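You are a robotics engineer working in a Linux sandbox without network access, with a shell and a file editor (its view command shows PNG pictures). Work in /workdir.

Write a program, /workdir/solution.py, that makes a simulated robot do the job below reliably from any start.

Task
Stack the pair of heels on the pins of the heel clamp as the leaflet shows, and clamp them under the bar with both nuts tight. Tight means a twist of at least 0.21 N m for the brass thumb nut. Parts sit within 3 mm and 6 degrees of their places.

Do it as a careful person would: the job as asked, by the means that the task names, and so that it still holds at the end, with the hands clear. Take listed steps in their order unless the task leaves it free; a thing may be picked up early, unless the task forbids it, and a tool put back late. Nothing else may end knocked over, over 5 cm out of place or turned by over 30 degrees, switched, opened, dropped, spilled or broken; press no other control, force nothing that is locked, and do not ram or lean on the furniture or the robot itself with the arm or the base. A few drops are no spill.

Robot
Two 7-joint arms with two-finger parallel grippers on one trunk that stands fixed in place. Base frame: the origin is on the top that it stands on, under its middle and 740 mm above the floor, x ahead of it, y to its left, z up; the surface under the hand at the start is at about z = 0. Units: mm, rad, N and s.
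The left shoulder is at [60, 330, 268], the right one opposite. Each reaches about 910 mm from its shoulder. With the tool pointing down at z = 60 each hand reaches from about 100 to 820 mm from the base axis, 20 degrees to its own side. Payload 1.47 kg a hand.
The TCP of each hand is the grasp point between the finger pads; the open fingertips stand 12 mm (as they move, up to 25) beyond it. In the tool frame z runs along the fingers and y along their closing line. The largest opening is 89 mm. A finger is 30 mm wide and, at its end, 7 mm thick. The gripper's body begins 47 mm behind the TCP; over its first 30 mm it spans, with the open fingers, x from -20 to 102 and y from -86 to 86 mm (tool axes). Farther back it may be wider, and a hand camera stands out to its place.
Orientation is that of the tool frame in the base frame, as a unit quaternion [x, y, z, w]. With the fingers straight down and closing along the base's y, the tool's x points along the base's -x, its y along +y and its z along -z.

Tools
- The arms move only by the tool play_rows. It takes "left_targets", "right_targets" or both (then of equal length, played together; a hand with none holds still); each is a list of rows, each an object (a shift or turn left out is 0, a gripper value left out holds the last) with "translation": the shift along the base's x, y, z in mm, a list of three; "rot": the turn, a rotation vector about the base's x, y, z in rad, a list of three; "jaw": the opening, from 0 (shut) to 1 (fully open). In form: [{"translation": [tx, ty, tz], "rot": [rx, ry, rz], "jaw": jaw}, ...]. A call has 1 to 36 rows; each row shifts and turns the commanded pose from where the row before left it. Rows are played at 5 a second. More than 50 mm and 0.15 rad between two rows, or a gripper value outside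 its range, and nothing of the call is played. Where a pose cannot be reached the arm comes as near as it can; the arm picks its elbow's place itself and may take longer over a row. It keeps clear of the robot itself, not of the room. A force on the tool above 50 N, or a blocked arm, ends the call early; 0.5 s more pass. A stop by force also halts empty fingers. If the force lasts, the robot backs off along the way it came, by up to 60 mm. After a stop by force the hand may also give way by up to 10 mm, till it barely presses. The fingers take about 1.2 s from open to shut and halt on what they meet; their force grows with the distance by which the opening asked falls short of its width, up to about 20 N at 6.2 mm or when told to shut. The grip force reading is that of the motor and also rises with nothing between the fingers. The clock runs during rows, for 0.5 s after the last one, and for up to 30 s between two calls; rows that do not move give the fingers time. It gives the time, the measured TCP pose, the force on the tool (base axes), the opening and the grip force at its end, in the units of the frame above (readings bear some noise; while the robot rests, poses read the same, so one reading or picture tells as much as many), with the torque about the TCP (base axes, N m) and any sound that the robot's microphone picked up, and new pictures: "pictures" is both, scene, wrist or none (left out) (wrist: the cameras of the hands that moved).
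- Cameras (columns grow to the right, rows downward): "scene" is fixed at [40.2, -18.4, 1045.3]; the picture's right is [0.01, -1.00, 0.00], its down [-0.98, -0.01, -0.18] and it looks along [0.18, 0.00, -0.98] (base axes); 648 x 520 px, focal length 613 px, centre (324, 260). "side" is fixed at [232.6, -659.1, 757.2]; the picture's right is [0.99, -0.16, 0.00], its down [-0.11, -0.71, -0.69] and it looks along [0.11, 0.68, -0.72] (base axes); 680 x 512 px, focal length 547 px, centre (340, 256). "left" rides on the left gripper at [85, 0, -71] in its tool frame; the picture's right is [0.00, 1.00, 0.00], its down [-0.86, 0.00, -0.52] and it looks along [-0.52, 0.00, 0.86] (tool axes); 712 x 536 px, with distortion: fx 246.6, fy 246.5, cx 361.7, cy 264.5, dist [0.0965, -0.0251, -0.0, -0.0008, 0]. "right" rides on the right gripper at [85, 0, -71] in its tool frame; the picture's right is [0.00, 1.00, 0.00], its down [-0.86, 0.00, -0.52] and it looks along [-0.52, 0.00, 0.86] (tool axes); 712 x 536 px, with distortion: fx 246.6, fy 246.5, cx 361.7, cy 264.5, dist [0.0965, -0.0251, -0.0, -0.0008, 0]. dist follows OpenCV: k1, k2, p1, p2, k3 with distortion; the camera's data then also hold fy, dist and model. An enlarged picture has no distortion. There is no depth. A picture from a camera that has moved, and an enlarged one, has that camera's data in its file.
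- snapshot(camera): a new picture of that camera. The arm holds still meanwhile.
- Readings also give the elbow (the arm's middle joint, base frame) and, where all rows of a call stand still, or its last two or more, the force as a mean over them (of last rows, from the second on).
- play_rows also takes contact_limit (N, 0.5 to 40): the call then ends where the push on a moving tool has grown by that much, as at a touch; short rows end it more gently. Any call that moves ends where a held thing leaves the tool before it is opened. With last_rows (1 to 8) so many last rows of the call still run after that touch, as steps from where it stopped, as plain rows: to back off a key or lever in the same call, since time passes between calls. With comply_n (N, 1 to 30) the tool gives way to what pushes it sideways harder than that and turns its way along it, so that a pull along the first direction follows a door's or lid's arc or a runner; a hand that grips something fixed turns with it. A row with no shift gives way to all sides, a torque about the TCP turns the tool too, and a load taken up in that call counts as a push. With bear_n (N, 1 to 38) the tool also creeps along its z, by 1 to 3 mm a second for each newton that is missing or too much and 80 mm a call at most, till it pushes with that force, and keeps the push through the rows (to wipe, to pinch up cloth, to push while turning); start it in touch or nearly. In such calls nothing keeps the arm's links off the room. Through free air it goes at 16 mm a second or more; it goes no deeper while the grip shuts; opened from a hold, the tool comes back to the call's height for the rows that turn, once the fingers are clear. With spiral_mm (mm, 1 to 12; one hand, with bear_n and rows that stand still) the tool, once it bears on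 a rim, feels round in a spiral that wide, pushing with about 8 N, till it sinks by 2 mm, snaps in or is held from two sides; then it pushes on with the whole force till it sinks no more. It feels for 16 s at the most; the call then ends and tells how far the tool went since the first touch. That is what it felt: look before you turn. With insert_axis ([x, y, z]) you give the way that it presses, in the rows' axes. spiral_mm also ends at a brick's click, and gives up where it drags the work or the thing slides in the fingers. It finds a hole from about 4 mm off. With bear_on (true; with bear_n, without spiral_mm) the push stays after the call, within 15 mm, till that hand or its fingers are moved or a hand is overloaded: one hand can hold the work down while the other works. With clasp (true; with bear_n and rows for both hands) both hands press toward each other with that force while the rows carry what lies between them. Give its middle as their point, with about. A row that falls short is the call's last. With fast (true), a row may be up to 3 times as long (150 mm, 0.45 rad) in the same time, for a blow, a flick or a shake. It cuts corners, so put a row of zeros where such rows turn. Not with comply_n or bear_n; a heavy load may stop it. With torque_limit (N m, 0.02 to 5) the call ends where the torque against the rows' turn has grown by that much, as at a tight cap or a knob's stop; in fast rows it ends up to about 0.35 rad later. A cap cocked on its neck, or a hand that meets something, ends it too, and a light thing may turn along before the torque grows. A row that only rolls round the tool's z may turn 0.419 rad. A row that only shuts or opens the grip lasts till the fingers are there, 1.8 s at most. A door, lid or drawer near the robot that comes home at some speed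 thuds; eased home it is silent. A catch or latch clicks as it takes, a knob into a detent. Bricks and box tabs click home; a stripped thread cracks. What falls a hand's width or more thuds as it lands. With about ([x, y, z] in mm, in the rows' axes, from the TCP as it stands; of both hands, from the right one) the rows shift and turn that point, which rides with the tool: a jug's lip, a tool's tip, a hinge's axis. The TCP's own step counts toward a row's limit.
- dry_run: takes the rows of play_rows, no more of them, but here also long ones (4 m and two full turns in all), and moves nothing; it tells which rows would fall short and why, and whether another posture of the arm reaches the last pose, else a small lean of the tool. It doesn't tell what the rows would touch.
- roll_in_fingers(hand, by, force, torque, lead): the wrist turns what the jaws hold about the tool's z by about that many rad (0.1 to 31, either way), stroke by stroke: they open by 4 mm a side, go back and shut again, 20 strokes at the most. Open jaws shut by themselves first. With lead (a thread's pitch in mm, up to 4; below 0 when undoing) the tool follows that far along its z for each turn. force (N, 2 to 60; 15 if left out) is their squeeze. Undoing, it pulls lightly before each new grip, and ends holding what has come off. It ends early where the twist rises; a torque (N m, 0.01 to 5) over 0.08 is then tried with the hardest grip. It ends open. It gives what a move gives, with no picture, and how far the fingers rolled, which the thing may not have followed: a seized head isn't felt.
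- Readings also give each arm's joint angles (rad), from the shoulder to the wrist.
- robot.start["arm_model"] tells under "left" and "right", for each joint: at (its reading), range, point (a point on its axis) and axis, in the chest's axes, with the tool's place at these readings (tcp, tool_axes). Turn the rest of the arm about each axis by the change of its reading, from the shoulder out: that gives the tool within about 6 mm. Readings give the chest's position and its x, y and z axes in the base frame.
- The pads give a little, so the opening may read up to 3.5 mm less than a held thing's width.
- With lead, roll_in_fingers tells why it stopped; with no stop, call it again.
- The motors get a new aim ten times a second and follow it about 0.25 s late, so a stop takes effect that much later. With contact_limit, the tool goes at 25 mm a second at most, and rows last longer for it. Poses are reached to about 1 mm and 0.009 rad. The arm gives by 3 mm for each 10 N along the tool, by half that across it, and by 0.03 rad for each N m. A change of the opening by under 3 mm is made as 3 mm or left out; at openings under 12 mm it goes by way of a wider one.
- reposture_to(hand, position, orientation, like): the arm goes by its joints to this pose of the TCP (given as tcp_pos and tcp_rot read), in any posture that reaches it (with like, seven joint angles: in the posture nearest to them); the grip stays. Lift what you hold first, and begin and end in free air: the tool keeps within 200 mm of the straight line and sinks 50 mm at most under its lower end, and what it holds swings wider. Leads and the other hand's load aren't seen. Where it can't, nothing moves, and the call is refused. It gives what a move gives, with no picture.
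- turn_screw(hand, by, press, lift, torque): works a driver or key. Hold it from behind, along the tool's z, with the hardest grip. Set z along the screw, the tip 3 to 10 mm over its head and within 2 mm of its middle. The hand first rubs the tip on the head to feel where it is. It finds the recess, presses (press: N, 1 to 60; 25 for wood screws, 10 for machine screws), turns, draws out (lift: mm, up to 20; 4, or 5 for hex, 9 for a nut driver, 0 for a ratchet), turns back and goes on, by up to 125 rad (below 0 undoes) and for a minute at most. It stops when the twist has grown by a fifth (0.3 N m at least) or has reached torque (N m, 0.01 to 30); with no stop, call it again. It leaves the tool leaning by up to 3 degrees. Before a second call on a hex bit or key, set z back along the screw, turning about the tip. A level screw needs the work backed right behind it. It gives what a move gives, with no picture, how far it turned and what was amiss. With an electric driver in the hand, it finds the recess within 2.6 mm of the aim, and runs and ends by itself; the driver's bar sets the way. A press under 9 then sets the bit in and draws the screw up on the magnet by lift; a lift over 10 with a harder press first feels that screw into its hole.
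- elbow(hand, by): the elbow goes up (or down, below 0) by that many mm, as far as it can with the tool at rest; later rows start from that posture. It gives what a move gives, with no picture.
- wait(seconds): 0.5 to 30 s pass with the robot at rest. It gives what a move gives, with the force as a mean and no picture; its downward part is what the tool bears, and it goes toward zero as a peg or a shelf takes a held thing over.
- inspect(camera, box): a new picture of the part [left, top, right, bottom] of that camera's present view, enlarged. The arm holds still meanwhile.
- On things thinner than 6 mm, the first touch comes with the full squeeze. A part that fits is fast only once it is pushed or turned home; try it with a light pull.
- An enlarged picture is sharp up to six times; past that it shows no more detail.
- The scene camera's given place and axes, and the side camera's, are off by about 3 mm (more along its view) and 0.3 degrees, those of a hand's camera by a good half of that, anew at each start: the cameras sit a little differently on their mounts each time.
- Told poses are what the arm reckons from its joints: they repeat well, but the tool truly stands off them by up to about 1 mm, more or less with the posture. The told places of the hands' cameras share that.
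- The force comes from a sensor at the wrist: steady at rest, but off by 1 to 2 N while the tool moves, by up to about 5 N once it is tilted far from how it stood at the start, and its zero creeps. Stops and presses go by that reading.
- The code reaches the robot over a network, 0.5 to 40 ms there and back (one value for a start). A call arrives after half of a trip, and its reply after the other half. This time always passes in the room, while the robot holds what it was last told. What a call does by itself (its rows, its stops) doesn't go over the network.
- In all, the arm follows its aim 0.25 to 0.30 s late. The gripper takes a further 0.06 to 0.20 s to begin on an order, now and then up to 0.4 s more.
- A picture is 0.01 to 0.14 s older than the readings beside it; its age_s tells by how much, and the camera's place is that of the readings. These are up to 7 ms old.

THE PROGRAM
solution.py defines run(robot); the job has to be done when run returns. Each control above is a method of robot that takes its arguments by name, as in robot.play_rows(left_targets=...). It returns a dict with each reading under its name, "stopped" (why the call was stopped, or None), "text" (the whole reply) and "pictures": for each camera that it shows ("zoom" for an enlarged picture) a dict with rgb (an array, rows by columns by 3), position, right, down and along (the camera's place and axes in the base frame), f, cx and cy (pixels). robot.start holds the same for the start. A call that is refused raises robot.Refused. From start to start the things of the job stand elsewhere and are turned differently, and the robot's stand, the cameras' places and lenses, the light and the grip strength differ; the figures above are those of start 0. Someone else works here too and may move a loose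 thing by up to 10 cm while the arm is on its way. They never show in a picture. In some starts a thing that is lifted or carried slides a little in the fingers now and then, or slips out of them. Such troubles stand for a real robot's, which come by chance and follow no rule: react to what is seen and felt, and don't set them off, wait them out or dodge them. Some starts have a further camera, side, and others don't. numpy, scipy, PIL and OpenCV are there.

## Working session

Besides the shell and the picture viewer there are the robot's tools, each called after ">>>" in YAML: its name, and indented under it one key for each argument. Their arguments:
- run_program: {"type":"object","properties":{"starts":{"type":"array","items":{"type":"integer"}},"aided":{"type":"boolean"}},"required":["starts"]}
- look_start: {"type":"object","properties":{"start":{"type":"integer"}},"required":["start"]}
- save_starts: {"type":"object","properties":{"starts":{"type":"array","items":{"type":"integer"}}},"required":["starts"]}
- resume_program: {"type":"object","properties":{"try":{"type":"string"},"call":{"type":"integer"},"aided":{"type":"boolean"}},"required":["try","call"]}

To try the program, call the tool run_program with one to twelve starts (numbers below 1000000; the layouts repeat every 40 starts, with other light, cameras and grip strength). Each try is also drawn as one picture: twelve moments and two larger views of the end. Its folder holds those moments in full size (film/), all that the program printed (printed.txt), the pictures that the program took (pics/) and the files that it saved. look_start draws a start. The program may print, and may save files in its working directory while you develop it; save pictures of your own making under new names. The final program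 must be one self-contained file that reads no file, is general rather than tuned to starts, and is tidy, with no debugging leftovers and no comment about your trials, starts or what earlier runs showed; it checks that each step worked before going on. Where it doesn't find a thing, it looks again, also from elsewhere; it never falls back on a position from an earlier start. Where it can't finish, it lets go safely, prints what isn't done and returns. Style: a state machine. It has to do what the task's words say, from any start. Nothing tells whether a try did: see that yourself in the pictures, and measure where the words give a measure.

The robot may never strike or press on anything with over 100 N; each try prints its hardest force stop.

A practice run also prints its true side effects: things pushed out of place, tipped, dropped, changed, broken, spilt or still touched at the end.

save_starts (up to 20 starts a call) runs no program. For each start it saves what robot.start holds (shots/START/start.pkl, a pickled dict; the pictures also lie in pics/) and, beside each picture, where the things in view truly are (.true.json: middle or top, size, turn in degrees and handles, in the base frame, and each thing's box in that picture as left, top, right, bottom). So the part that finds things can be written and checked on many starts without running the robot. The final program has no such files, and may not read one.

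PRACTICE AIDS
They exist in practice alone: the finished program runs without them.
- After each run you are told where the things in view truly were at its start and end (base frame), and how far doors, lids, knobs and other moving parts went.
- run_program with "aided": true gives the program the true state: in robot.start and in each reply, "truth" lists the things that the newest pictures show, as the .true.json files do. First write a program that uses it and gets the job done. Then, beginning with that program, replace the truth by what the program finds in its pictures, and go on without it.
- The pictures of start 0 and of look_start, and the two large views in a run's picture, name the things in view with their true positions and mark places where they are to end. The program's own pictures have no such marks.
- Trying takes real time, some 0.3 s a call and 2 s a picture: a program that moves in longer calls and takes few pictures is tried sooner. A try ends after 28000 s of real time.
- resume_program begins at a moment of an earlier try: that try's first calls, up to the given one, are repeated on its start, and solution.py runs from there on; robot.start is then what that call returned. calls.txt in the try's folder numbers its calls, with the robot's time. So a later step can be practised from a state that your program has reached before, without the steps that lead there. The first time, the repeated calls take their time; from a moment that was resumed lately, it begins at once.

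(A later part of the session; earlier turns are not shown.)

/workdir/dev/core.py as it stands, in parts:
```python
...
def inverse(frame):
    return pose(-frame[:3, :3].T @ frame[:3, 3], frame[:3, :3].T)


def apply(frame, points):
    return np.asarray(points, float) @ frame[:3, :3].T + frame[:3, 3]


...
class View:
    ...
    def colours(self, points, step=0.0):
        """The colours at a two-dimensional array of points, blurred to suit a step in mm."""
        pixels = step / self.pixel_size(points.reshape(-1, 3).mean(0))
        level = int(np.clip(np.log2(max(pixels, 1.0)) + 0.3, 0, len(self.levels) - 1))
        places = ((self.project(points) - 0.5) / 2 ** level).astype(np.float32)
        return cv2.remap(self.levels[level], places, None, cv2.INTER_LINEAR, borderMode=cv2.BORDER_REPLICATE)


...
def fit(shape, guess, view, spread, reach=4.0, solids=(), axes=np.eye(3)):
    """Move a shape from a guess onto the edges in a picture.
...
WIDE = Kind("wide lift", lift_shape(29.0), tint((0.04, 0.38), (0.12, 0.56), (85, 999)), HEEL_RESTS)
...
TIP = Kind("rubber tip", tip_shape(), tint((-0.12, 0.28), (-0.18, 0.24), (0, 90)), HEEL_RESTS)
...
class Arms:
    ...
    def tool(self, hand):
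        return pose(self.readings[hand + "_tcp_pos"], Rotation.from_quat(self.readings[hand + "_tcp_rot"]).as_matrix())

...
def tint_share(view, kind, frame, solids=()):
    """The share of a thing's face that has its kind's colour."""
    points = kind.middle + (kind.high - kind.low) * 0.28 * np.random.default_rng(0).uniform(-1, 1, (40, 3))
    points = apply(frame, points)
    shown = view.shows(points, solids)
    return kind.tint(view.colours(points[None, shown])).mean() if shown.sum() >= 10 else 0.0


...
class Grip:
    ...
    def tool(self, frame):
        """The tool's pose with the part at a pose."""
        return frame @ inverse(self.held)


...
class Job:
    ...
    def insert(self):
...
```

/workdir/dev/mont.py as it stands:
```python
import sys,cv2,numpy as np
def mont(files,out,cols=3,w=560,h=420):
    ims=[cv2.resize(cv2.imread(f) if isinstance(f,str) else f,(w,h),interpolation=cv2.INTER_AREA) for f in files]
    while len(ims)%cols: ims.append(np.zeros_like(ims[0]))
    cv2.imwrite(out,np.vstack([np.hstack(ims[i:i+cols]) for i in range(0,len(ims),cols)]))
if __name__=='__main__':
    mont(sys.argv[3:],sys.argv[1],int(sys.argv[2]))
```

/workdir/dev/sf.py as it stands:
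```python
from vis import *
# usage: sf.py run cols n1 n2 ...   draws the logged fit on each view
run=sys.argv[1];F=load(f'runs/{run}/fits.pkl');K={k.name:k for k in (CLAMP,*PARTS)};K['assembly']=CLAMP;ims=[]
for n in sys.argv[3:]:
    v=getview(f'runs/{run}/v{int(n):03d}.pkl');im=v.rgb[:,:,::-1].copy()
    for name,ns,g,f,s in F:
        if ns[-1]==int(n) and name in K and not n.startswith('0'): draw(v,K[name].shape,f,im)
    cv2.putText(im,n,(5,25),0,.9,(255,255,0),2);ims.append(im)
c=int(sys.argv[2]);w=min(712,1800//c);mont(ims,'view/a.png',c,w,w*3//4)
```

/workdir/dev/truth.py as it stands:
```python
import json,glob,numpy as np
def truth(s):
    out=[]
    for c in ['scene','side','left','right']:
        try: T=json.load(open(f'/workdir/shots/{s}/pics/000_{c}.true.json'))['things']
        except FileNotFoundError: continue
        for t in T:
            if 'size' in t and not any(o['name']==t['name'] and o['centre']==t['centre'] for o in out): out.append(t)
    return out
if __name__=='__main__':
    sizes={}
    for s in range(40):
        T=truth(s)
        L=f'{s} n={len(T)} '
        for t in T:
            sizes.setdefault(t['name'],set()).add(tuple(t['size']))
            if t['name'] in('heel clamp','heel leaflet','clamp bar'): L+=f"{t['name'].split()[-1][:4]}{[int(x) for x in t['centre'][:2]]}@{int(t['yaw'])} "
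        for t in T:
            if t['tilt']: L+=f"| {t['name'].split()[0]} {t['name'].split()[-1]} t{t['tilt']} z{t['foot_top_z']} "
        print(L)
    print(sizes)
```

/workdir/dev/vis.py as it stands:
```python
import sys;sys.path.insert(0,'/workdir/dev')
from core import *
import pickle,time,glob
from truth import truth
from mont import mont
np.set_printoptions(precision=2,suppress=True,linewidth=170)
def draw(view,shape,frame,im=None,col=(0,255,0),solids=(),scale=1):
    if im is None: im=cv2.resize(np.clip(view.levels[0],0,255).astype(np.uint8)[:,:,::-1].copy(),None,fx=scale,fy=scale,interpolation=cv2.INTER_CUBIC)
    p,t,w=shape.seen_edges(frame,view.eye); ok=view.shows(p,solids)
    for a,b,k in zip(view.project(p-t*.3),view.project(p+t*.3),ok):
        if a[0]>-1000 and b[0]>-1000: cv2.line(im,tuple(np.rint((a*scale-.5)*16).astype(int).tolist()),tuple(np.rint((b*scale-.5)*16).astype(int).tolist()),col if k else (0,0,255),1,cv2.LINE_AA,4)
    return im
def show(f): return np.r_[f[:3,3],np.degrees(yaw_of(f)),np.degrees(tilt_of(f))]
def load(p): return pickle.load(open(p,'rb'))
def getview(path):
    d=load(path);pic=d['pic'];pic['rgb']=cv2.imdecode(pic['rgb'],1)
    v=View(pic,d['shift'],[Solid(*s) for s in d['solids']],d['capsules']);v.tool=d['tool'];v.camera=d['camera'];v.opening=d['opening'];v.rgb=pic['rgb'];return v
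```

View /workdir/view/a.png

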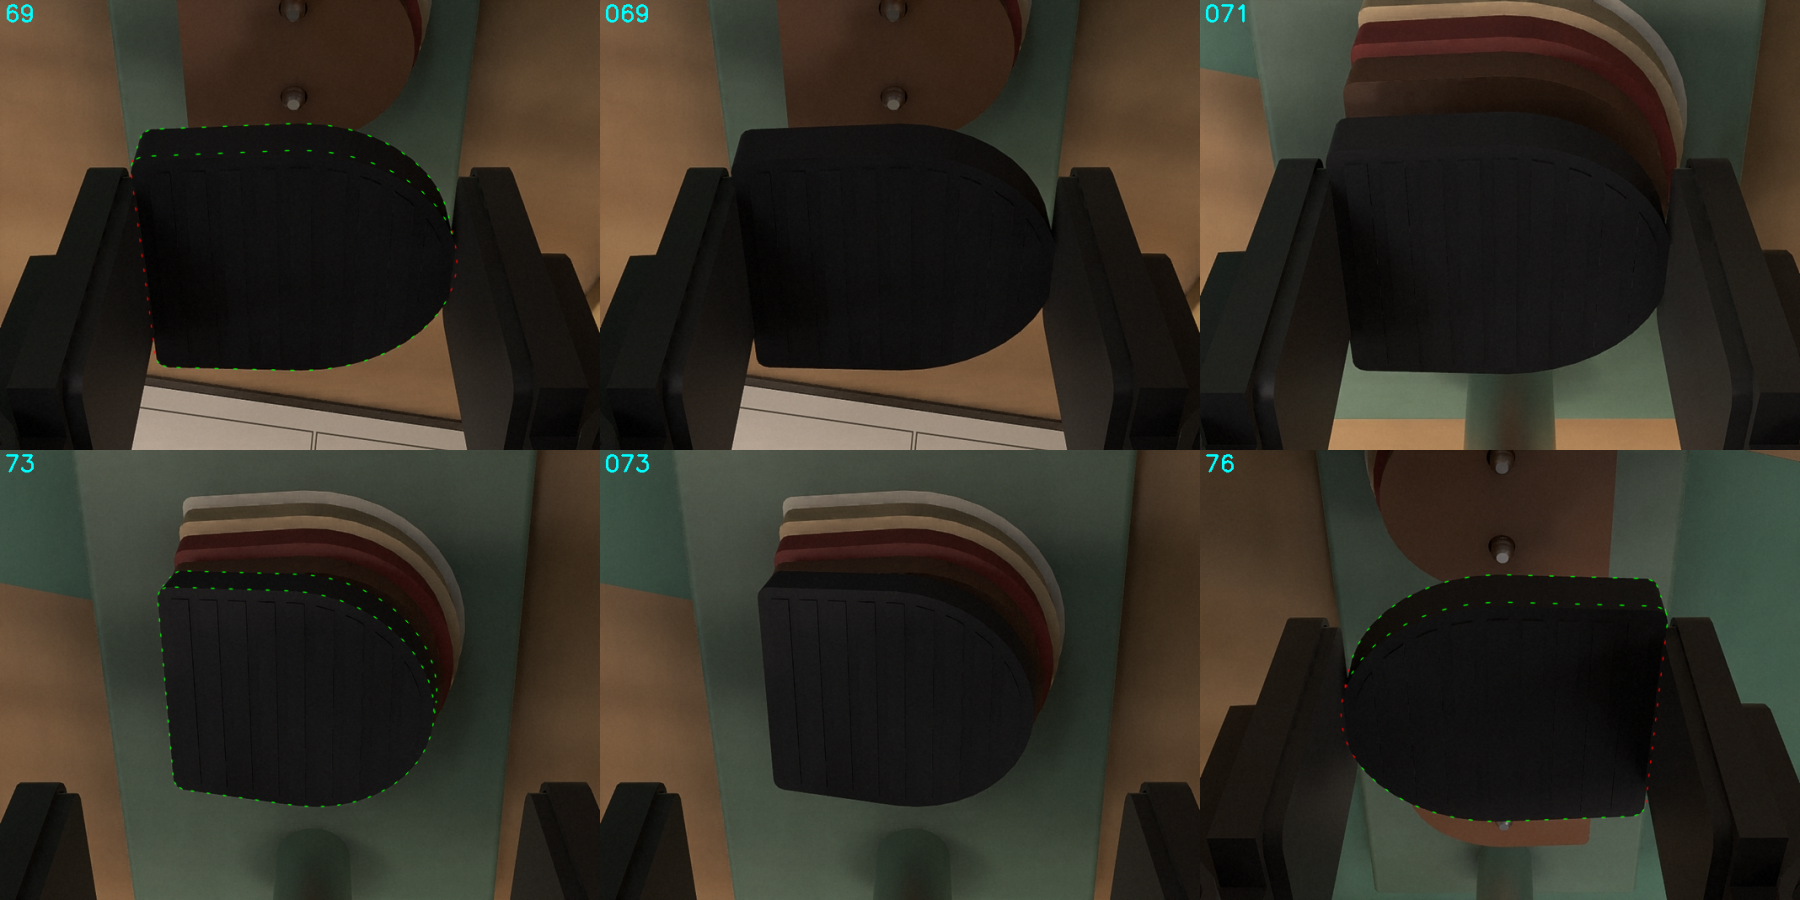

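```bash
cd /workdir && for r in runs/012_*; do echo $r; awk '/^== /{s=$2; p=prev; prev=$2; if(s=="carry"&&p=="grasp")fresh=1} /fit /&&(s=="align"||s=="set_down")&&fresh&&!/assembly/{print "   ",$0; fresh=0}' $r/log.txt | sed 's/  */ /g' | cut -c1-140 | head -14; done
```

```text
runs/012_start11
 fit wide lift v[28] [ 291.95 -175.45 96.02 -6.15 0.42] sup0.79 seen0.96 moved[ 0.48 1.18 -0.58] 0.4
runs/012_start16
 fit wide lift v[27] [ 175.53 -214.24 96.23 178.11 0.03] sup0.81 seen0.87 moved[-0.29 -0.08 -0.18] 0.1
runs/012_start22
 fit wide lift v[30] [228.07 39.83 94.75 54.35 0.45] sup0.90 seen0.88 moved[ 1.14 -1.24 -1.26] 0.7
 fit wide lift v[37] [175.82 -31.57 95.68 54.14 0.47] sup0.82 seen0.93 moved[-0.67 1.24 -0.55] 0.6
 fit medium lift v[44] [226.04 40.22 96.16 55.33 0.19] sup0.91 seen0.87 moved[ 0.3 -0.54 -0.23] 0.4
 fit medium lift v[51] [176.05 -31.6 95.41 54.38 0.22] sup0.90 seen0.88 moved[ 0.76 0.12 -0.47] 0.2
 fit narrow lift v[58] [226.33 39.23 95.08 55.45 0.16] sup0.92 seen0.88 moved[-0.51 0.61 -0.61] 1.0
 fit narrow lift v[65] [177.12 -31.71 94.82 55.14 0.08] sup0.90 seen0.91 moved[ 1.85 0.6 -0.67] 0.1
 fit rubber tip v[72] [227.87 36.81 92.35 55.72 1.71] sup0.75 seen0.79 moved[-0.21 -3.14 -3.33] 2.0
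 fit rubber tip v[79] [179.45 -29.26 92.44 55.4 2.24] sup0.82 seen0.73 moved[ 3.08 3.1 -3.44] 2.4
 fit bar v[102] [199.55 1.77 96.04 54.69 0.95] sup0.83 seen0.83 moved[-0.59 -1.59 -1.02] 0.6
 fit bar v[109] [201.23 2.35 97. 54.66 2.04] sup0.90 seen0.79 moved[ 0.92 -1.03 -0.28] 1.9
runs/012_start24
 fit wide lift v[27] [252.31 64.6 95.53 172.76 0.13] sup0.86 seen0.86 moved[ 1.37 -0.08 -0.48] 0.3
 fit wide lift v[34] [340.65 52.17 95.81 172.45 0.49] sup0.81 seen0.92 moved[ 0.96 -0.6 0.09] 0.5
 fit medium lift v[41] [252.47 62.25 95.76 172.4 0.39] sup0.91 seen0.86 moved[0.34 0.02 0.18] 0.5
 fit medium lift v[48] [342.11 51.62 95.82 172.82 0.16] sup0.87 seen0.88 moved[ 2.5 0.04 -0.44] 0.6
 fit narrow lift v[57] [253.53 62.88 95.85 172.83 0.24] sup0.87 seen0.86 moved[ 1.31 -0.36 0.05] 0.2
 fit narrow lift v[64] [341.55 51.62 96.01 172.96 0.54] sup0.90 seen0.86 moved[ 1.39 -0.22 -0.37] 0.4
 fit rubber tip v[71] [255.77 63.64 92.76 172.49 3.18] sup0.84 seen0.73 moved[ 3.02 -0.21 -3.52] 3.2
 fit rubber tip v[78] [341.95 53.34 93.59 173.8 2.69] sup0.83 seen0.72 moved[ 1.6 -0.25 -2.8 ] 2.7
 fit rubber tip v[87] [342.39 53.38 92.49 172.41 3.38] sup0.83 seen0.73 moved[ 2.99 -0.37 -3.29] 3.4
 fit rubber tip v[94] [342.05 52.92 91.89 173.93 4.37] sup0.86 seen0.74 moved[ 2.66 -0.53 -4.49] 4.2
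 fit rubber tip v[101] [342.92 52.61 93.82 172.51 3.81] sup0.84 seen0.73 moved[ 3.12 -0.09 -2.46] 3.8
 fit rubber tip v[108] [343.22 53.05 92.2 172.46 3.29] sup0.84 seen0.74 moved[ 4.06 -0.3 -3.89] 3.4
 fit bar v[115] [297.18 58.14 97.94 172.83 0.57] sup0.84 seen0.64 moved[0.63 0.04 1.13] 0.5
runs/012_start26
 fit wide lift v[27] [290.12 33.42 94.91 12.96 0.11] sup0.87 seen0.88 moved[ 1.72 0.52 -0.91] 0.1
 fit wide lift v[34] [204.43 13.43 95.77 12.77 0.13] sup0.82 seen0.93 moved[ 0.03 0.88 -0.44] 0.5
 fit medium lift v[41] [289.83 34.33 95.85 12.81 0.06] sup0.92 seen0.86 moved[ 1.28 0.42 -0.42] 0.2
 fit medium lift v[48] [206.09 14.23 94.78 12.88 0.4 ] sup0.93 seen0.86 moved[ 1.03 0.42 -0.91] 0.2
 fit narrow lift v[55] [290.07 33.77 96.22 13.87 0.28] sup0.88 seen0.88 moved[-0.58 0.29 0.34] 0.8
 fit narrow lift v[62] [202.31 14.12 96.07 13.03 0.51] sup0.81 seen0.91 moved[-0.52 1.09 -0.41] 0.5
 fit rubber tip v[69] [293.41 35. 92.21 13.81 2.96] sup0.84 seen0.71 moved[ 4.33 0.65 -4.17] 2.9
 fit rubber tip v[76] [287.22 33.16 92.26 12.74 2.67] sup0.84 seen0.71 moved[-2.12 -0.09 -3.32] 2.7
 fit rubber tip v[87] [287.32 33.63 94.11 12.79 3.02] sup0.83 seen0.72 moved[-2.84 -0.1 -2.37] 2.7
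 fit rubber tip v[126] [203.97 13.97 92.66 13.07 3.01] sup0.81 seen0.71 moved[-1.42 0.14 -3.72] 2.8
 fit bar v[145] [247.26 25.48 95.41 13.42 1.78] sup0.94 seen0.73 moved[-0.22 0.81 -0.79] 1.4
runs/012_start4
 fit wide lift v[29] [ 188.04 -242.16 94.66 100.06 0.61] sup0.83 seen0.87 moved[ 1.14 1. -0.85] 0.3
runs/012_start7
 fit wide lift v[26] [232.04 -38.89 96.11 62.04 0.44] sup0.86 seen0.88 moved[ 1.14 -0.35 -0.61] 0.1
 fit wide lift v[33] [272.14 38.34 95. 61.47 0.57] sup0.79 seen0.93 moved[-0.55 0.98 -0.94] 0.3
 fit medium lift v[40] [230.41 -38.13 95.74 61.82 0.41] sup0.91 seen0.87 moved[ 1.45 0.33 -0.45] 0.3
 fit medium lift v[47] [273.4 36.24 94.93 61.93 0.42] sup0.92 seen0.87 moved[ 0.94 -0.85 -0.95] 0.1
 fit narrow lift v[54] [230.18 -40.1 94.58 62.3 0.38] sup0.90 seen0.89 moved[-0.53 0.65 -1.11] 0.6
 fit narrow lift v[61] [271.6 37.64 95.64 61.82 0.45] sup0.90 seen0.87 moved[ 0.85 0.43 -0.54] 0.4
 fit rubber tip v[68] [233.51 -36.17 93.3 61.62 2.71] sup0.76 seen0.76 moved[ 2.12 2.14 -2.69] 2.9
 fit rubber tip v[79] [272.35 34.45 92.48 61.75 2.77] sup0.77 seen0.74 moved[-0.56 -2.61 -3.3 ] 2.9
 fit rubber tip v[86] [272.19 36.38 91.66 61.36 2.93] sup0.84 seen0.73 moved[-1.4 -3.07 -4.33] 3.2
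 fit rubber tip v[93] [234.87 -34.84 92.62 62.59 3.42] sup0.78 seen0.77 moved[ 3.28 3.52 -3.77] 3.5
 fit bar v[108] [ 299.28 -369.2 95.34 2.32 1.25] sup0.86 seen0.54 moved[-0.52 0.98 -0.39] 1.4
 fit bar v[112] [251.95 -0.8 95.42 62. 0.12] sup0.93 seen0.79 moved[-0.28 0.55 -0.83] 0.1
runs/012_start9
 fit wide lift v[32] [ 339.36 -314.77 97.46 -2.44 0.28] sup0.81 seen0.96 moved[0.85 0.42 1.03] 0.3
 fit wide lift v[39] [ 246.83 -308.73 95.68 -2.74 0.44] sup0.83 seen0.96 moved[-1.02 0.66 -0.74] 0.3
 fit medium lift v[46] [ 246.33 -309.17 95.88 -2.16 0.3 ] sup0.94 seen0.86 moved[-1.87 0.22 0.29] 0.3
 fit medium lift v[53] [ 338.22 -314.24 95.54 -2.8 0.62] sup0.90 seen0.88 moved[-0.42 -0.6 -0.34] 0.5
 fit narrow lift v[60] [ 337.79 -313.29 95.63 -2.59 0.68] sup0.92 seen0.90 moved[ 0.28 0.48 -0.18] 1.0
 fit narrow lift v[67] [ 247.79 -309.27 94.8 -2.71 0.73] sup0.85 seen0.94 moved[-1.11 0.62 -1.68] 0.3
 fit rubber tip v[74] [ 335.55 -312.25 93.54 -2.06 2.73] sup0.81 seen0.74 moved[-1.16 -0.55 -2.55] 2.3
 fit rubber tip v[96] [ 247.61 -310.31 93.23 -2.2 1.83] sup0.78 seen0.77 moved[-2.52 -0.76 -2.19] 1.8
```

```bash
cd /workdir && cat > dev/t12.py <<'E'
from vis import *
ims=[]
for run,n in (('012_start24',71),('012_start9',74)):
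    F=load(f'runs/{run}/fits.pkl');v=getview(f'runs/{run}/v{n:03d}.pkl')
    name,ns,g,f,s=[x for x in F if x[1][-1]==n][0]
    r=fit(TIP.shape,g,v,(3,1,0.2,0.003,0.003,0.05),4.0,(),v.tool[:3,:3]);print(apply(inverse(g),r.frame[:3,3]),r.support)
    im=(255*np.clip(v.rgb[:,:,::-1]/140,0,1)**.6).astype(np.uint8)
    im=cv2.resize(im,None,fx=1.3,fy=1.3,interpolation=cv2.INTER_CUBIC)
    ims.append(im.copy());ims.append(draw(v,TIP.shape,r.frame,im,scale=1.3))
mont(ims,'view/a.png',2,925,697)
E
python dev/t12.py
```

```text
[ 0.04 -0.89 -0.13] 0.6390289217027616
[ 0.94 -0.11 -0.17] 0.5718842974966679
```

View /workdir/view/a.png

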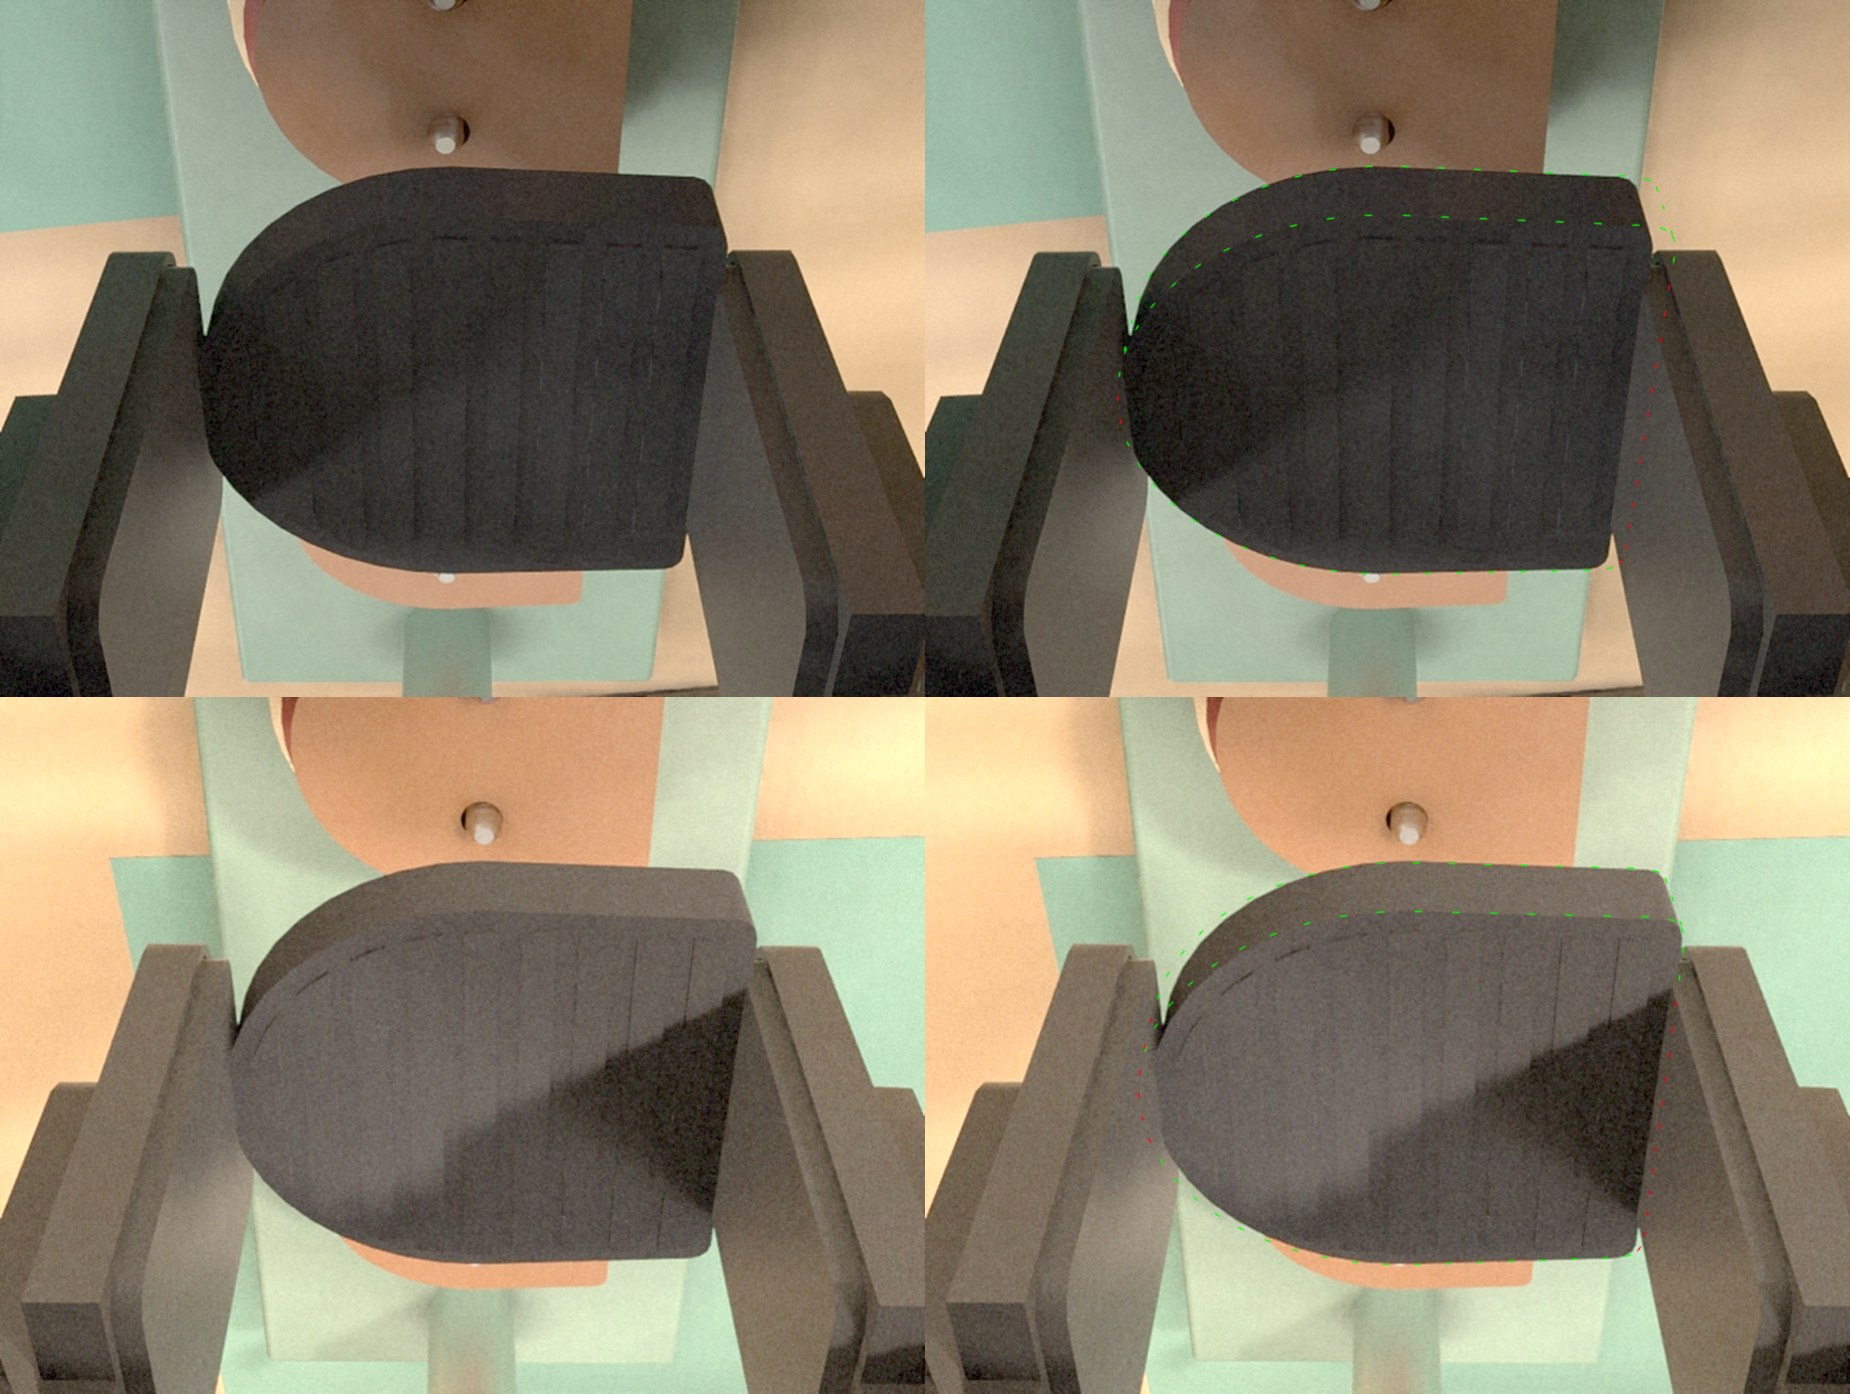

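```bash
cd /workdir && grep -h "jaw0" runs/012_start24/log.txt | sed 's/.* o\([0-9.]*\) g/\1 g/' | tr '\n' ' '; echo; grep -n -B8 -A6 -m1 "not where it was let go" runs/012_start11/log.txt | cut -c1-200;  grep -n -B3 -A3 -m1 "not where it was let go" runs/012_start16/log.txt | cut -c1-200; grep -n -B6 -A3 -m1 "clamp is not where" runs/012_start7/log.txt runs/012_start22/log.txt | cut -c1-220
```

```text
54.7 g26.5  54.7 g26.9  52.4 g26.8  52.4 g27.2  49.6 g27.4  49.6 g27.5  46.0 g26.7  46.0 g25.9  46.0 g26.3  46.4 g26.2  46.0 g25.7  46.0 g26.1  23.9 g27.0  
50-   fit assembly v[31] [ 247.22 -171.05    0.73   -6.3     0.07] sup0.79 seen0.58 moved[-0.2   0.15 -0.03] 0.06
51-== insert c46 t72.7 cpu39 wide lift 
52-   c47 t74.4 play r n1 d[ 0.2  -0.08 -2.42] r[ 0.1 -0.   0.1]  -> [291.4, -172.8, 69.3] F[-0.2, -0.4, -0.1] T[0.06, -0.03, 0.01] o54.7 g27.5 
53-   c48 t79.7 play r n22 d[  0.    0.  -32.3] r[ 0. -0.  0.] {'contact_limit': 9.0} -> [291.7, -173.1, 38.4] F[-0.5, -0.4, 0.7] T[0.01, -0.05, -0.01] o54.7 g27.7 stopped in row 22 (right hand): the 
54-   c49 t80.8 play r n1 d[0. 0. 0.] r[0. 0. 0.] jaw63  -> [291.7, -173.1, 38.4] F[-0.1, 0.0, 0.0] T[0.0, -0.03, 0.0] o62.9 g0.1 
55-   c50 t82.8 play r n7 d[ 0.    0.   76.07] r[0. 0. 0.]  -> [291.0, -172.9, 115.0] F[0.0, -0.6, -0.3] T[0.09, 0.0, 0.0] o62.9 g0.0 
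56-== check c50 t82.8 cpu39 wide lift 
57-   fit wide lift v[32] [ 291.53 -175.5    14.9    -6.05    0.04] sup0.88 seen0.87 moved[ 0.18 -0.15 -0.02] 0.1
58:!! Setback the wide lift is not where it was let go
59-== recover c51 t82.8 cpu40 wide lift 
60-== search c51 t82.8 cpu40 wide lift 
61-   c52 t85.0 repo l   -> [367.4, 345.3, 474.5] F[0.5, -0.1, -0.1] T[0.01, 0.06, -0.01] o88.8 g0.0 
62-   c53 t86.3 repo r   -> [291.9, -171.6, 230.4] F[0.0, -0.2, -0.1] T[0.02, 0.0, 0.0] o62.9 g0.1 
63-   fit wide lift v[34] [357.53 -56.06   6.09   0.75   4.1 ] sup0.34 seen0.73 moved[-0.01 -0.04  1.07] 2.1
64-   c56 t89.3 repo l   -> [367.4, 345.3, 474.5] F[0.7, -0.1, -0.2] T[0.01, 0.1, -0.01] o88.8 g0.1 
55-   c50 t86.7 play l n7 d[ 0.    0.   77.19] r[0. 0. 0.]  -> [175.9, -217.7, 111.7] F[-0.2, 0.0, -0.2] T[0.0, -0.04, 0.0] o62.9 g0.2 
56-== check c50 t86.7 cpu40 wide lift 
57-   fit wide lift v[31] [ 176.1  -214.35   13.75  178.1     0.1 ] sup0.86 seen0.88 moved[-0.12 -0.12 -0.08] 0.1
58:!! Setback the wide lift is not where it was let go
59-== recover c51 t86.7 cpu41 wide lift 
60-== search c51 t86.7 cpu41 wide lift 
61-   c52 t90.0 repo l   -> [432.8, 35.2, 307.8] F[0.0, 0.3, 0.3] T[-0.05, 0.0, 0.0] o62.9 g0.2 
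runs/012_start7/log.txt-416-== carry c311 t430.4 cpu76 bar 
runs/012_start7/log.txt-417-   c312 t432.2 repo l   -> [367.4, 345.7, 474.3] F[-0.2, -0.2, -1.0] T[0.03, 0.05, 0.0] o56.1 g0.0 
runs/012_start7/log.txt-418-   c313 t434.1 repo r   -> [256.0, 5.6, 122.7] F[0.5, 0.0, -1.7] T[0.0, 0.04, 0.0] o23.9 g27.6 
runs/012_start7/log.txt-419-== align c313 t434.1 cpu76 bar 
runs/012_start7/log.txt-420-   fit bar v[112] [251.95  -0.8   95.42  62.     0.12] sup0.93 seen0.79 moved[-0.28  0.55 -0.83] 0.1
runs/012_start7/log.txt-421-   fit assembly v[113] [250.48   0.24  -1.02  62.14   0.2 ] sup0.59 seen0.27 moved[-1.89  1.62 -0.31] 0.26
runs/012_start7/log.txt:422:!! Setback the clamp is not where it was
runs/012_start7/log.txt-423-== recover c315 t434.1 cpu76 bar 
runs/012_start7/log.txt-424-== search c315 t434.1 cpu76 bar 
runs/012_start7/log.txt-425-   c316 t436.2 repo l   -> [367.4, 345.7, 474.3] F[-0.3, -0.2, -1.0] T[0.02, 0.06, 0.01] o56.1 g0.0 
--
runs/012_start22/log.txt-370-   c277 t361.9 play l n4 d[ 0.23 -0.41 40.31] r[0. 0. 0.]  -> [207.5, 9.2, 123.7] F[0.1, -0.2, -2.1] T[0.04, 0.02, -0.01] o24.0 g20.4 
runs/012_start22/log.txt-371-== carry c277 t361.9 cpu67 bar 
runs/012_start22/log.txt-372-   c278 t362.7 repo l   -> [204.8, 9.6, 123.8] F[0.1, -0.2, -1.8] T[0.03, 0.0, -0.01] o24.0 g21.4 
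runs/012_start22/log.txt-373-== align c278 t362.7 cpu67 bar 
runs/012_start22/log.txt-374-   fit bar v[109] [201.23   2.35  97.    54.66   2.04] sup0.90 seen0.79 moved[ 0.92 -1.03 -0.28] 1.9
runs/012_start22/log.txt-375-   fit assembly v[110] [201.92   3.64  -3.09  54.86   0.53] sup0.59 seen0.28 moved[ 1.27  0.15 -1.33] 0.05
runs/012_start22/log.txt:376:!! Setback the clamp is not where it was
runs/012_start22/log.txt-377-== recover c280 t362.7 cpu67 bar 
runs/012_start22/log.txt-378-== search c280 t362.7 cpu67 bar 
runs/012_start22/log.txt-379-   c281 t364.9 repo l   -> [200.3, 3.7, 230.3] F[-0.2, -0.2, -2.0] T[0.03, -0.04, -0.01] o24.0 g21.1 
```

```bash
cd /workdir && python dev/sf.py 012_start7 2 113 0113 && cp view/a.png view/b.png && python dev/sf.py 012_start22 2 110 0110 && cp view/a.png view/c.png && python dev/sf.py 012_start11 2 032 31 && python - <<'E'
import cv2,numpy as np
cv2.imwrite('view/a.png',np.vstack([cv2.imread(f'view/{k}.png') for k in 'bca']))
E
cat > /tmp/t.py <<'E'
import sys;sys.path.insert(0,'/workdir/dev')
from vis import *
for run,n in (('012_start11',32),('012_start16',31)):
    F=load(f'runs/{run}/fits.pkl');v=getview(f'runs/{run}/v{n:03d}.pkl')
    name,ns,g,f,s=[x for x in F if x[1][-1]==n][0]
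    pts=apply(f,WIDE.middle + (WIDE.high - WIDE.low) * 0.28 * np.random.default_rng(0).uniform(-1, 1, (40, 3)))
    c=v.colours(pts[None])[0]+4;print(tint_share(v,WIDE,f),np.median(c,0),np.median(np.log(c[:,:2]/c[:,1:]),0))
E
python /tmp/t.py
```

```text
0.15 [79.05 64.32 44.31] [0.22 0.37]
0.025 [63.84 50.29 38.16] [0.23 0.27]
```

View /workdir/view/a.png

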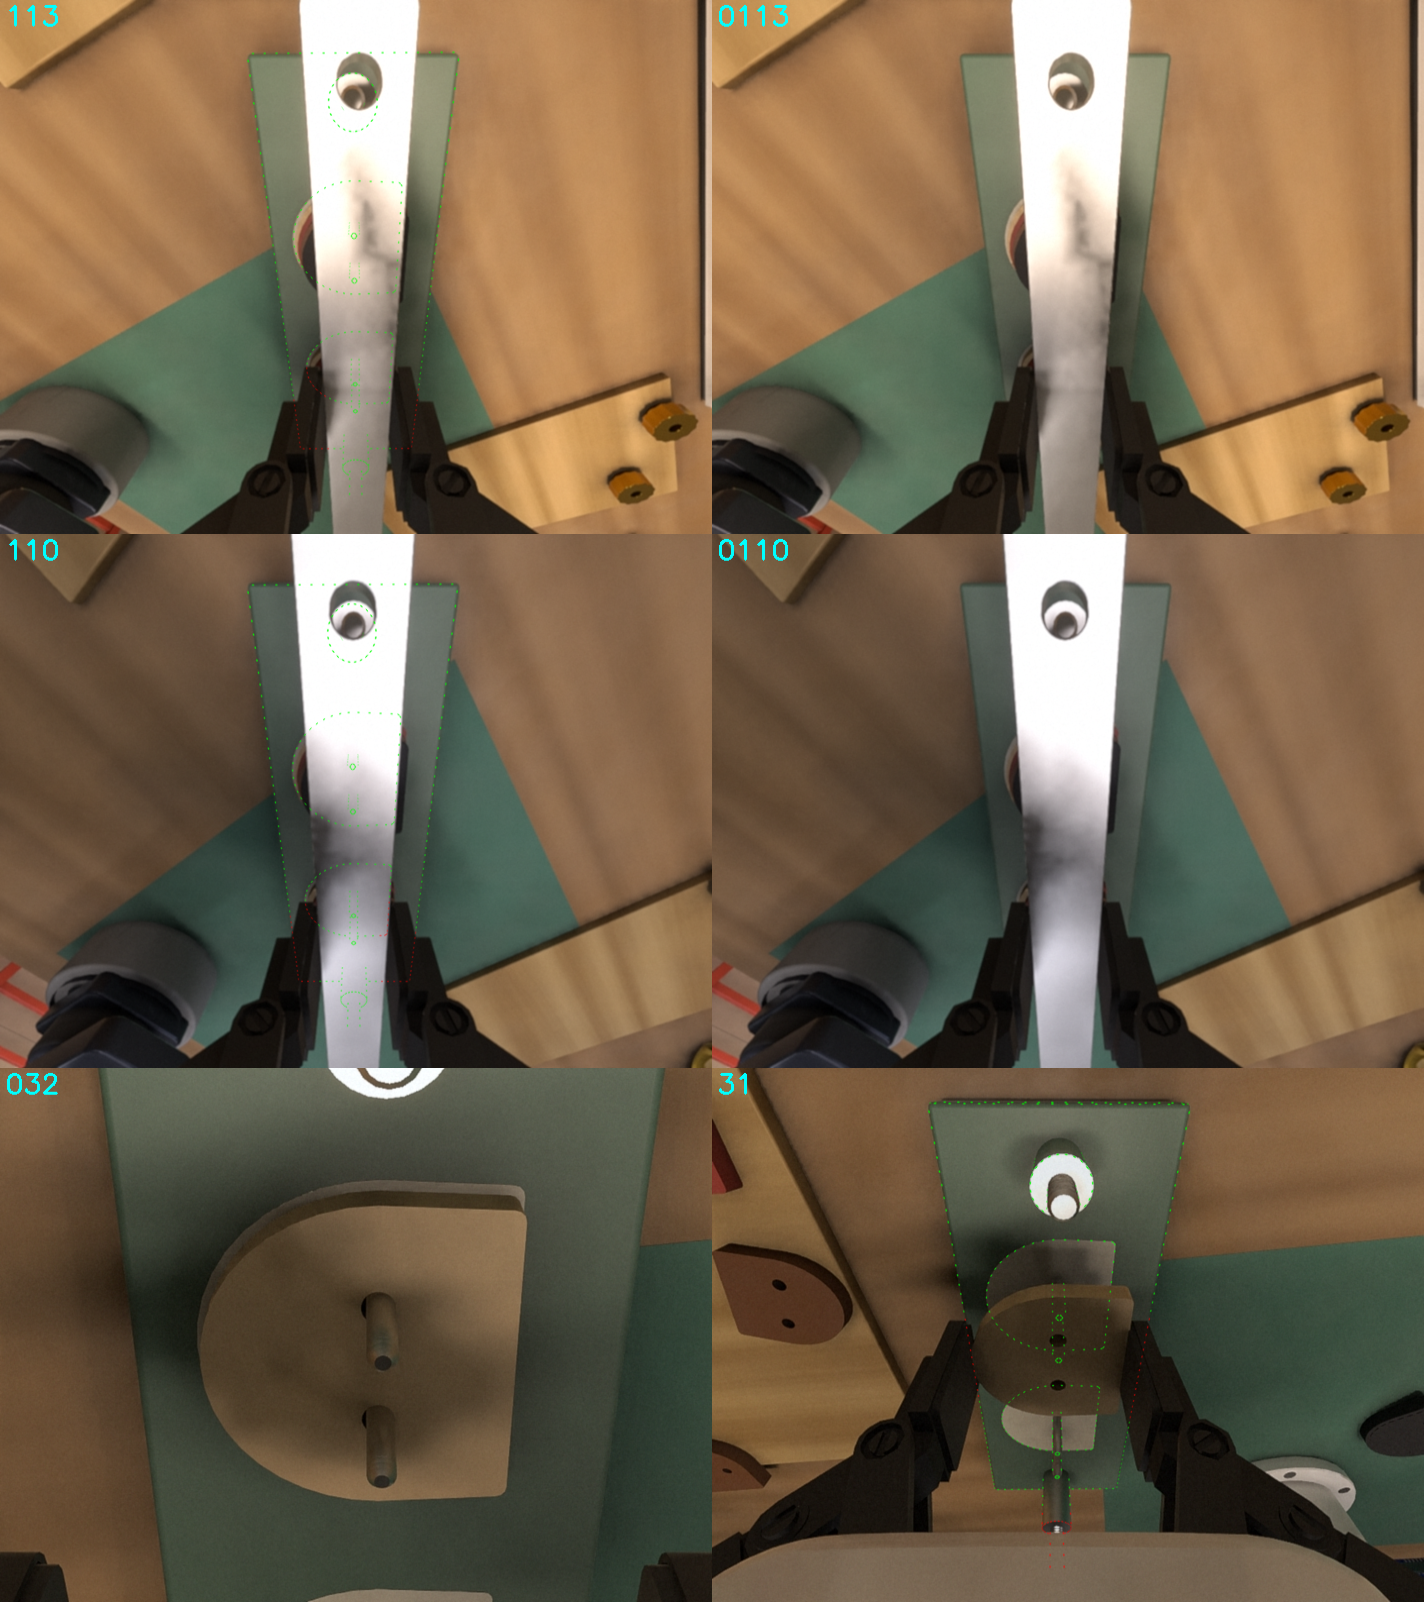

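```bash
cd /workdir && grep -n -B12 -A3 -m1 "refused" runs/012_start4/log.txt | cut -c1-420; grep -n -B6 -A8 -m1 "out of reach" runs/012_start9/log.txt | cut -c1-400; grep -n -B4 -A8 -m1 "does not reach" runs/012_start24/log.txt | cut -c1-400; grep -A14 "== align.* bar" runs/012_start24/log.txt runs/012_start26/log.txt -h | cut -c1-220
```

```text
64-   c55 t97.8 play r n1 d[0. 0. 0.] r[0. 0. 0.] jaw69  -> [199.2, -35.7, 122.4] F[0.2, 0.2, -0.1] T[-0.03, 0.03, -0.01] o68.9 g0.2 
65-   fit wide lift v[34] [202.48 -86.07   7.75 -82.83   0.21] sup0.97 seen1.00 moved[1.17 0.49 0.04] 0.1
66-   c57 t99.1 play r n3 d[  4.52 -29.65 -53.81] r[-0.1  0.1  0.1]  -> [203.2, -65.5, 68.6] F[0.4, 0.3, -0.2] T[-0.05, 0.05, -0.04] o68.9 g0.0 
67-   fit wide lift v[35] [202.66 -85.77   7.84 -82.82   0.28] sup0.98 seen1.00 moved[0.18 0.31 0.09] 0.1
68-== grasp c58 t99.1 cpu47 wide lift 
69-   c59 t100.1 play r n1 d[ 0.51 -1.6  -3.42] r[-0.   0.1  0. ]  -> [204.2, -67.3, 65.2] F[-0.1, 0.1, -0.2] T[-0.03, 0.0, 0.01] o68.9 g0.1 
70-   c60 t103.1 play r n12 d[  1.93 -16.27 -29.79] r[ 0. -0. -0.] {'contact_limit': 5.0} -> [206.6, -84.5, 34.7] F[0.0, 0.1, -0.2] T[-0.02, 0.0, 0.0] o68.9 g0.1 
71-   c61 t105.0 play r n1 d[0. 0. 0.] r[0. 0. 0.] jaw0  -> [206.4, -83.9, 34.9] F[0.1, 0.4, -0.1] T[-0.05, 0.02, -0.02] o54.8 g26.6 
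72-   c62 t105.7 play r n1 d[ 0.  0. 10.] r[0. 0. 0.]  -> [206.3, -84.8, 45.0] F[0.2, 0.1, -0.6] T[-0.05, 0.03, -0.03] o54.8 g27.7 
73-   c63 t107.9 play r n8 d[-5.07 42.79 78.37] r[0. 0. 0.]  -> [200.9, -41.3, 123.8] F[0.2, 0.1, -0.5] T[-0.04, 0.03, -0.01] o54.8 g26.8 
74-== carry c63 t107.9 cpu47 wide lift 
75-   c64 t111.1 repo r   -> [453.4, 2.0, 201.6] F[0.7, 1.0, 0.8] T[-0.16, 0.12, -0.04] o54.8 g27.0 
76:   refused reposture_to was refused: it found no way there; nothing moved
77-!! Setback reposture_to was refused: it found no way there; nothing moved
78-== recover c64 t111.1 cpu47 wide lift 
79-== carry c64 t111.1 cpu47 wide lift 
281-   fit rubber tip v[88] [ 154.21 -419.54   -0.29  -59.7     0.3 ] sup0.94 seen1.00 moved[ 0.34  0.28 -0.02] 0.1
282-== grasp c214 t298.3 cpu65 rubber tip 
283-   c215 t299.3 play r n1 d[ 0.35  0.34 -4.03] r[-0.1  0.   0. ]  -> [154.0, -419.1, 58.1] F[0.4, 0.0, -0.2] T[0.01, 0.05, 0.01] o62.3 g0.0 
284-   c216 t302.3 play r n12 d[ -0.06  -0.17 -34.  ] r[ 0.  0. -0.] {'contact_limit': 5.0} -> [154.1, -419.3, 24.4] F[0.6, 0.0, 0.0] T[0.0, 0.09, 0.01] o62.3 g0.1 
285-   c217 t304.2 play r n1 d[0. 0. 0.] r[0. 0. 0.] jaw0  -> [154.3, -419.4, 24.8] F[0.5, 0.0, 0.1] T[0.01, 0.07, 0.0] o46.0 g22.4 
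286-   c218 t304.9 play r n1 d[ 0.  0. 10.] r[ 0. -0.  0.]  -> [154.0, -419.3, 34.8] F[0.4, 0.0, -0.5] T[0.01, 0.04, 0.0] o46.0 g22.5 
287:   c219 t306.3 play r n8 d[ 0.15  0.42 86.46] r[0. 0. 0.]  -> [154.0, -419.4, 74.3] F[0.3, 0.1, -0.6] T[-0.02, 0.04, 0.0] o46.0 g22.5 right hand out of reach, approached as far as the arm can: row 4 (row 4: the arm would meet the robot's body; short by 4.0 mm and 0.0 rad)
288-!! Setback the right hand did not get where it should (out of reach)
289-== recover c219 t306.3 cpu65 rubber tip 
290-   c220 t307.7 play r n4 d[ 0.    0.   44.23] r[0. 0. 0.]  -> [153.9, -419.0, 118.3] F[0.5, 0.2, -0.6] T[-0.04, 0.08, 0.0] o46.0 g22.1 
291-== carry c220 t307.7 cpu65 rubber tip 
292-   c221 t309.5 repo r   -> [250.3, -309.0, 120.3] F[0.4, 0.0, -0.5] T[0.01, 0.05, 0.0] o46.0 g22.3 
293-== align c221 t309.5 cpu65 rubber tip 
294-   fit rubber tip v[89] [ 247.3  -309.1    92.25   -3.07    2.81] sup0.80 seen0.73 moved[-2.9  -0.01 -3.63] 2.7
295-   fit assembly v[90] [ 294.74 -312.05   -1.08   -2.58    0.28] sup0.67 seen0.75 moved[ 0.99 -0.3  -0.06] 0.09
156-   c123 t183.3 play r n3 d[-10.85   3.46 -61.75] r[ 0.   0.  -0.3]  -> [176.7, 303.3, 71.4] F[-0.2, 0.6, 0.4] T[-0.1, -0.04, 0.01] o64.4 g0.0 
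157-   fit narrow lift v[54] [171.3  302.39   7.57  -8.93   0.16] sup0.88 seen1.00 moved[-0.04 -0.48 -0.65] 0.0
158-== grasp c124 t183.3 cpu45 narrow lift 
159-   dry right hand would fall short: row 1, 2 (row 1: the arm would meet the robot's body; short by 5.0 mm and 0.0 rad; another posture of the arm reaches the last pose)
160:!! Setback the right hand does not reach the narrow lift
161-== recover c124 t183.3 cpu45 narrow lift 
162-   c125 t185.8 play r n4 d[ 0.    0.   44.42] r[0. 0. 0.]  -> [176.7, 302.6, 115.4] F[-0.2, 0.2, 0.1] T[-0.05, -0.03, 0.0] o64.0 g0.1 
163-== choose c125 t185.8 cpu45 narrow lift 
164-== examine c125 t185.8 cpu46 narrow lift right grip3.0 cost4.2
165-   c126 t189.0 repo l   -> [367.5, 344.9, 474.8] F[-0.2, -0.1, -0.4] T[0.0, 0.0, -0.03] o60.4 g0.0 
166-   c127 t190.0 repo r   -> [205.6, 298.1, 128.3] F[-0.3, 0.4, 0.5] T[-0.06, -0.06, 0.01] o64.4 g0.1 
167-   c128 t190.8 play r n1 d[0. 0. 0.] r[0. 0. 0.] jaw64  -> [206.5, 298.0, 128.5] F[-0.1, 0.4, 0.1] T[-0.07, -0.04, 0.01] o64.4 g0.0 
168-   fit narrow lift v[55] [171.51 302.95   7.97  -8.94   0.14] sup0.92 seen1.00 moved[0.22 0.55 0.4 ] 0.0
== align c334 t442.2 cpu76 bar 
   fit bar v[115] [297.18  58.14  97.94 172.83   0.57] sup0.84 seen0.64 moved[0.63 0.04 1.13] 0.5
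   fit assembly v[116] [295.76  57.03  -0.19 172.81   0.17] sup0.73 seen0.25 moved[-0.34 -1.56 -0.03] 0.31
   c337 t444.3 play r n2 d[ -1.3   -1.28 -24.06] r[ 0.2  0.5 -0. ]  -> [286.5, 58.8, 98.7] F[-0.2, 0.3, -0.9] T[-0.06, -0.01, 0.02] o23.9 g27.5 
   fit bar v[117] [294.55  57.82  72.95 172.85   0.61] sup0.85 seen0.62 moved[-0.37 -0.19 -0.4 ] 0.5
   fit assembly v[118] [295.9   57.49  -0.12 172.88   0.16] sup0.76 seen0.27 moved[0.14 0.46 0.07] 0.08
== insert c339 t444.3 cpu77 bar 
   c340 t445.6 play r n1 d[ 0.47  0.89 -1.55] r[-0.5 -0.1  0.1]  -> [287.0, 59.1, 96.7] F[0.2, 0.1, -1.0] T[-0.04, 0.05, 0.02] o23.9 g27.9 
   c341 t449.9 play r n19 d[  0.    0.  -27.5] r[ 0.  0. -0.] {'contact_limit': 9.0} -> [287.1, 59.4, 72.3] F[-0.4, -0.2, 3.2] T[-0.09, -0.06, 0.12] o23.9 g27.7 
   c342 t451.3 play r n1 d[0. 0. 0.] r[0. 0. 0.] jaw32  -> [287.1, 59.2, 72.2] F[0.1, 0.6, 0.4] T[-0.1, 0.02, 0.02] o32.5 g0.1 
   c343 t452.7 play r n4 d[ 0.    0.   46.37] r[0. 0. 0.]  -> [286.7, 58.8, 117.3] F[-0.1, 0.7, 0.5] T[-0.11, 0.0, 0.01] o32.5 g0.1 
== check c343 t452.7 cpu77 bar 
   fit bar v[119] [295.36  57.96  46.45 172.74   0.24] sup0.87 seen0.88 moved[ 0.06 -0.29 -0.16] 0.6
== choose c344 t452.7 cpu77 bar 
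== choose c344 t452.7 cpu77 bar 
--
== align c395 t483.9 cpu77 bar 
   fit bar v[145] [247.26  25.48  95.41  13.42   1.78] sup0.94 seen0.73 moved[-0.22  0.81 -0.79] 1.4
   fit assembly v[146] [245.84  24.05  -0.21  13.05   0.19] sup0.75 seen0.27 moved[-1.88  0.2  -0.62] 0.29
   c398 t485.3 play r n2 d[ -1.16  -2.13 -21.64] r[ 1.6  0.4 -0.4]  -> [254.9, 22.9, 100.8] F[0.1, -0.1, -1.4] T[0.02, 0.01, 0.02] o23.9 g21.9 
   fit bar v[147] [246.95  22.8   73.82  12.93   0.25] sup0.95 seen0.72 moved[0.25 0.18 0.19] 0.2
   fit assembly v[148] [246.04  24.04  -0.07  13.09   0.22] sup0.79 seen0.28 moved[ 0.2  -0.01  0.14] 0.05
== insert c400 t485.3 cpu78 bar 
   c401 t486.5 play r n1 d[-0.09 -0.09 -2.04] r[-0.2 -0.1 -0. ]  -> [254.8, 23.2, 98.8] F[0.1, -0.2, -1.7] T[0.04, 0.03, 0.03] o23.9 g21.7 
   c402 t490.9 play r n19 d[  0.    0.  -27.5] r[-0. -0.  0.] {'contact_limit': 9.0} -> [254.5, 23.9, 73.5] F[0.6, -0.3, 2.0] T[-0.03, 0.01, -0.01] o23.9 g21.8 
   c403 t491.8 play r n1 d[0. 0. 0.] r[0. 0. 0.] jaw32  -> [254.5, 23.9, 72.3] F[0.0, -0.1, 0.2] T[0.02, 0.01, 0.02] o31.5 g0.0 
   c404 t493.2 play r n4 d[ 0.    0.   46.89] r[0. 0. 0.]  -> [254.0, 23.1, 119.8] F[0.1, -0.3, 0.2] T[0.06, 0.04, 0.01] o31.5 g0.1 
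== check c404 t493.2 cpu78 bar 
   fit bar v[149] [246.63  23.6   46.16  12.97   0.36] sup0.96 seen0.88 moved[ 0.09 -0.2  -0.36] 0.6
== choose c405 t493.2 cpu78 bar 
== choose c405 t493.2 cpu78 bar 
```

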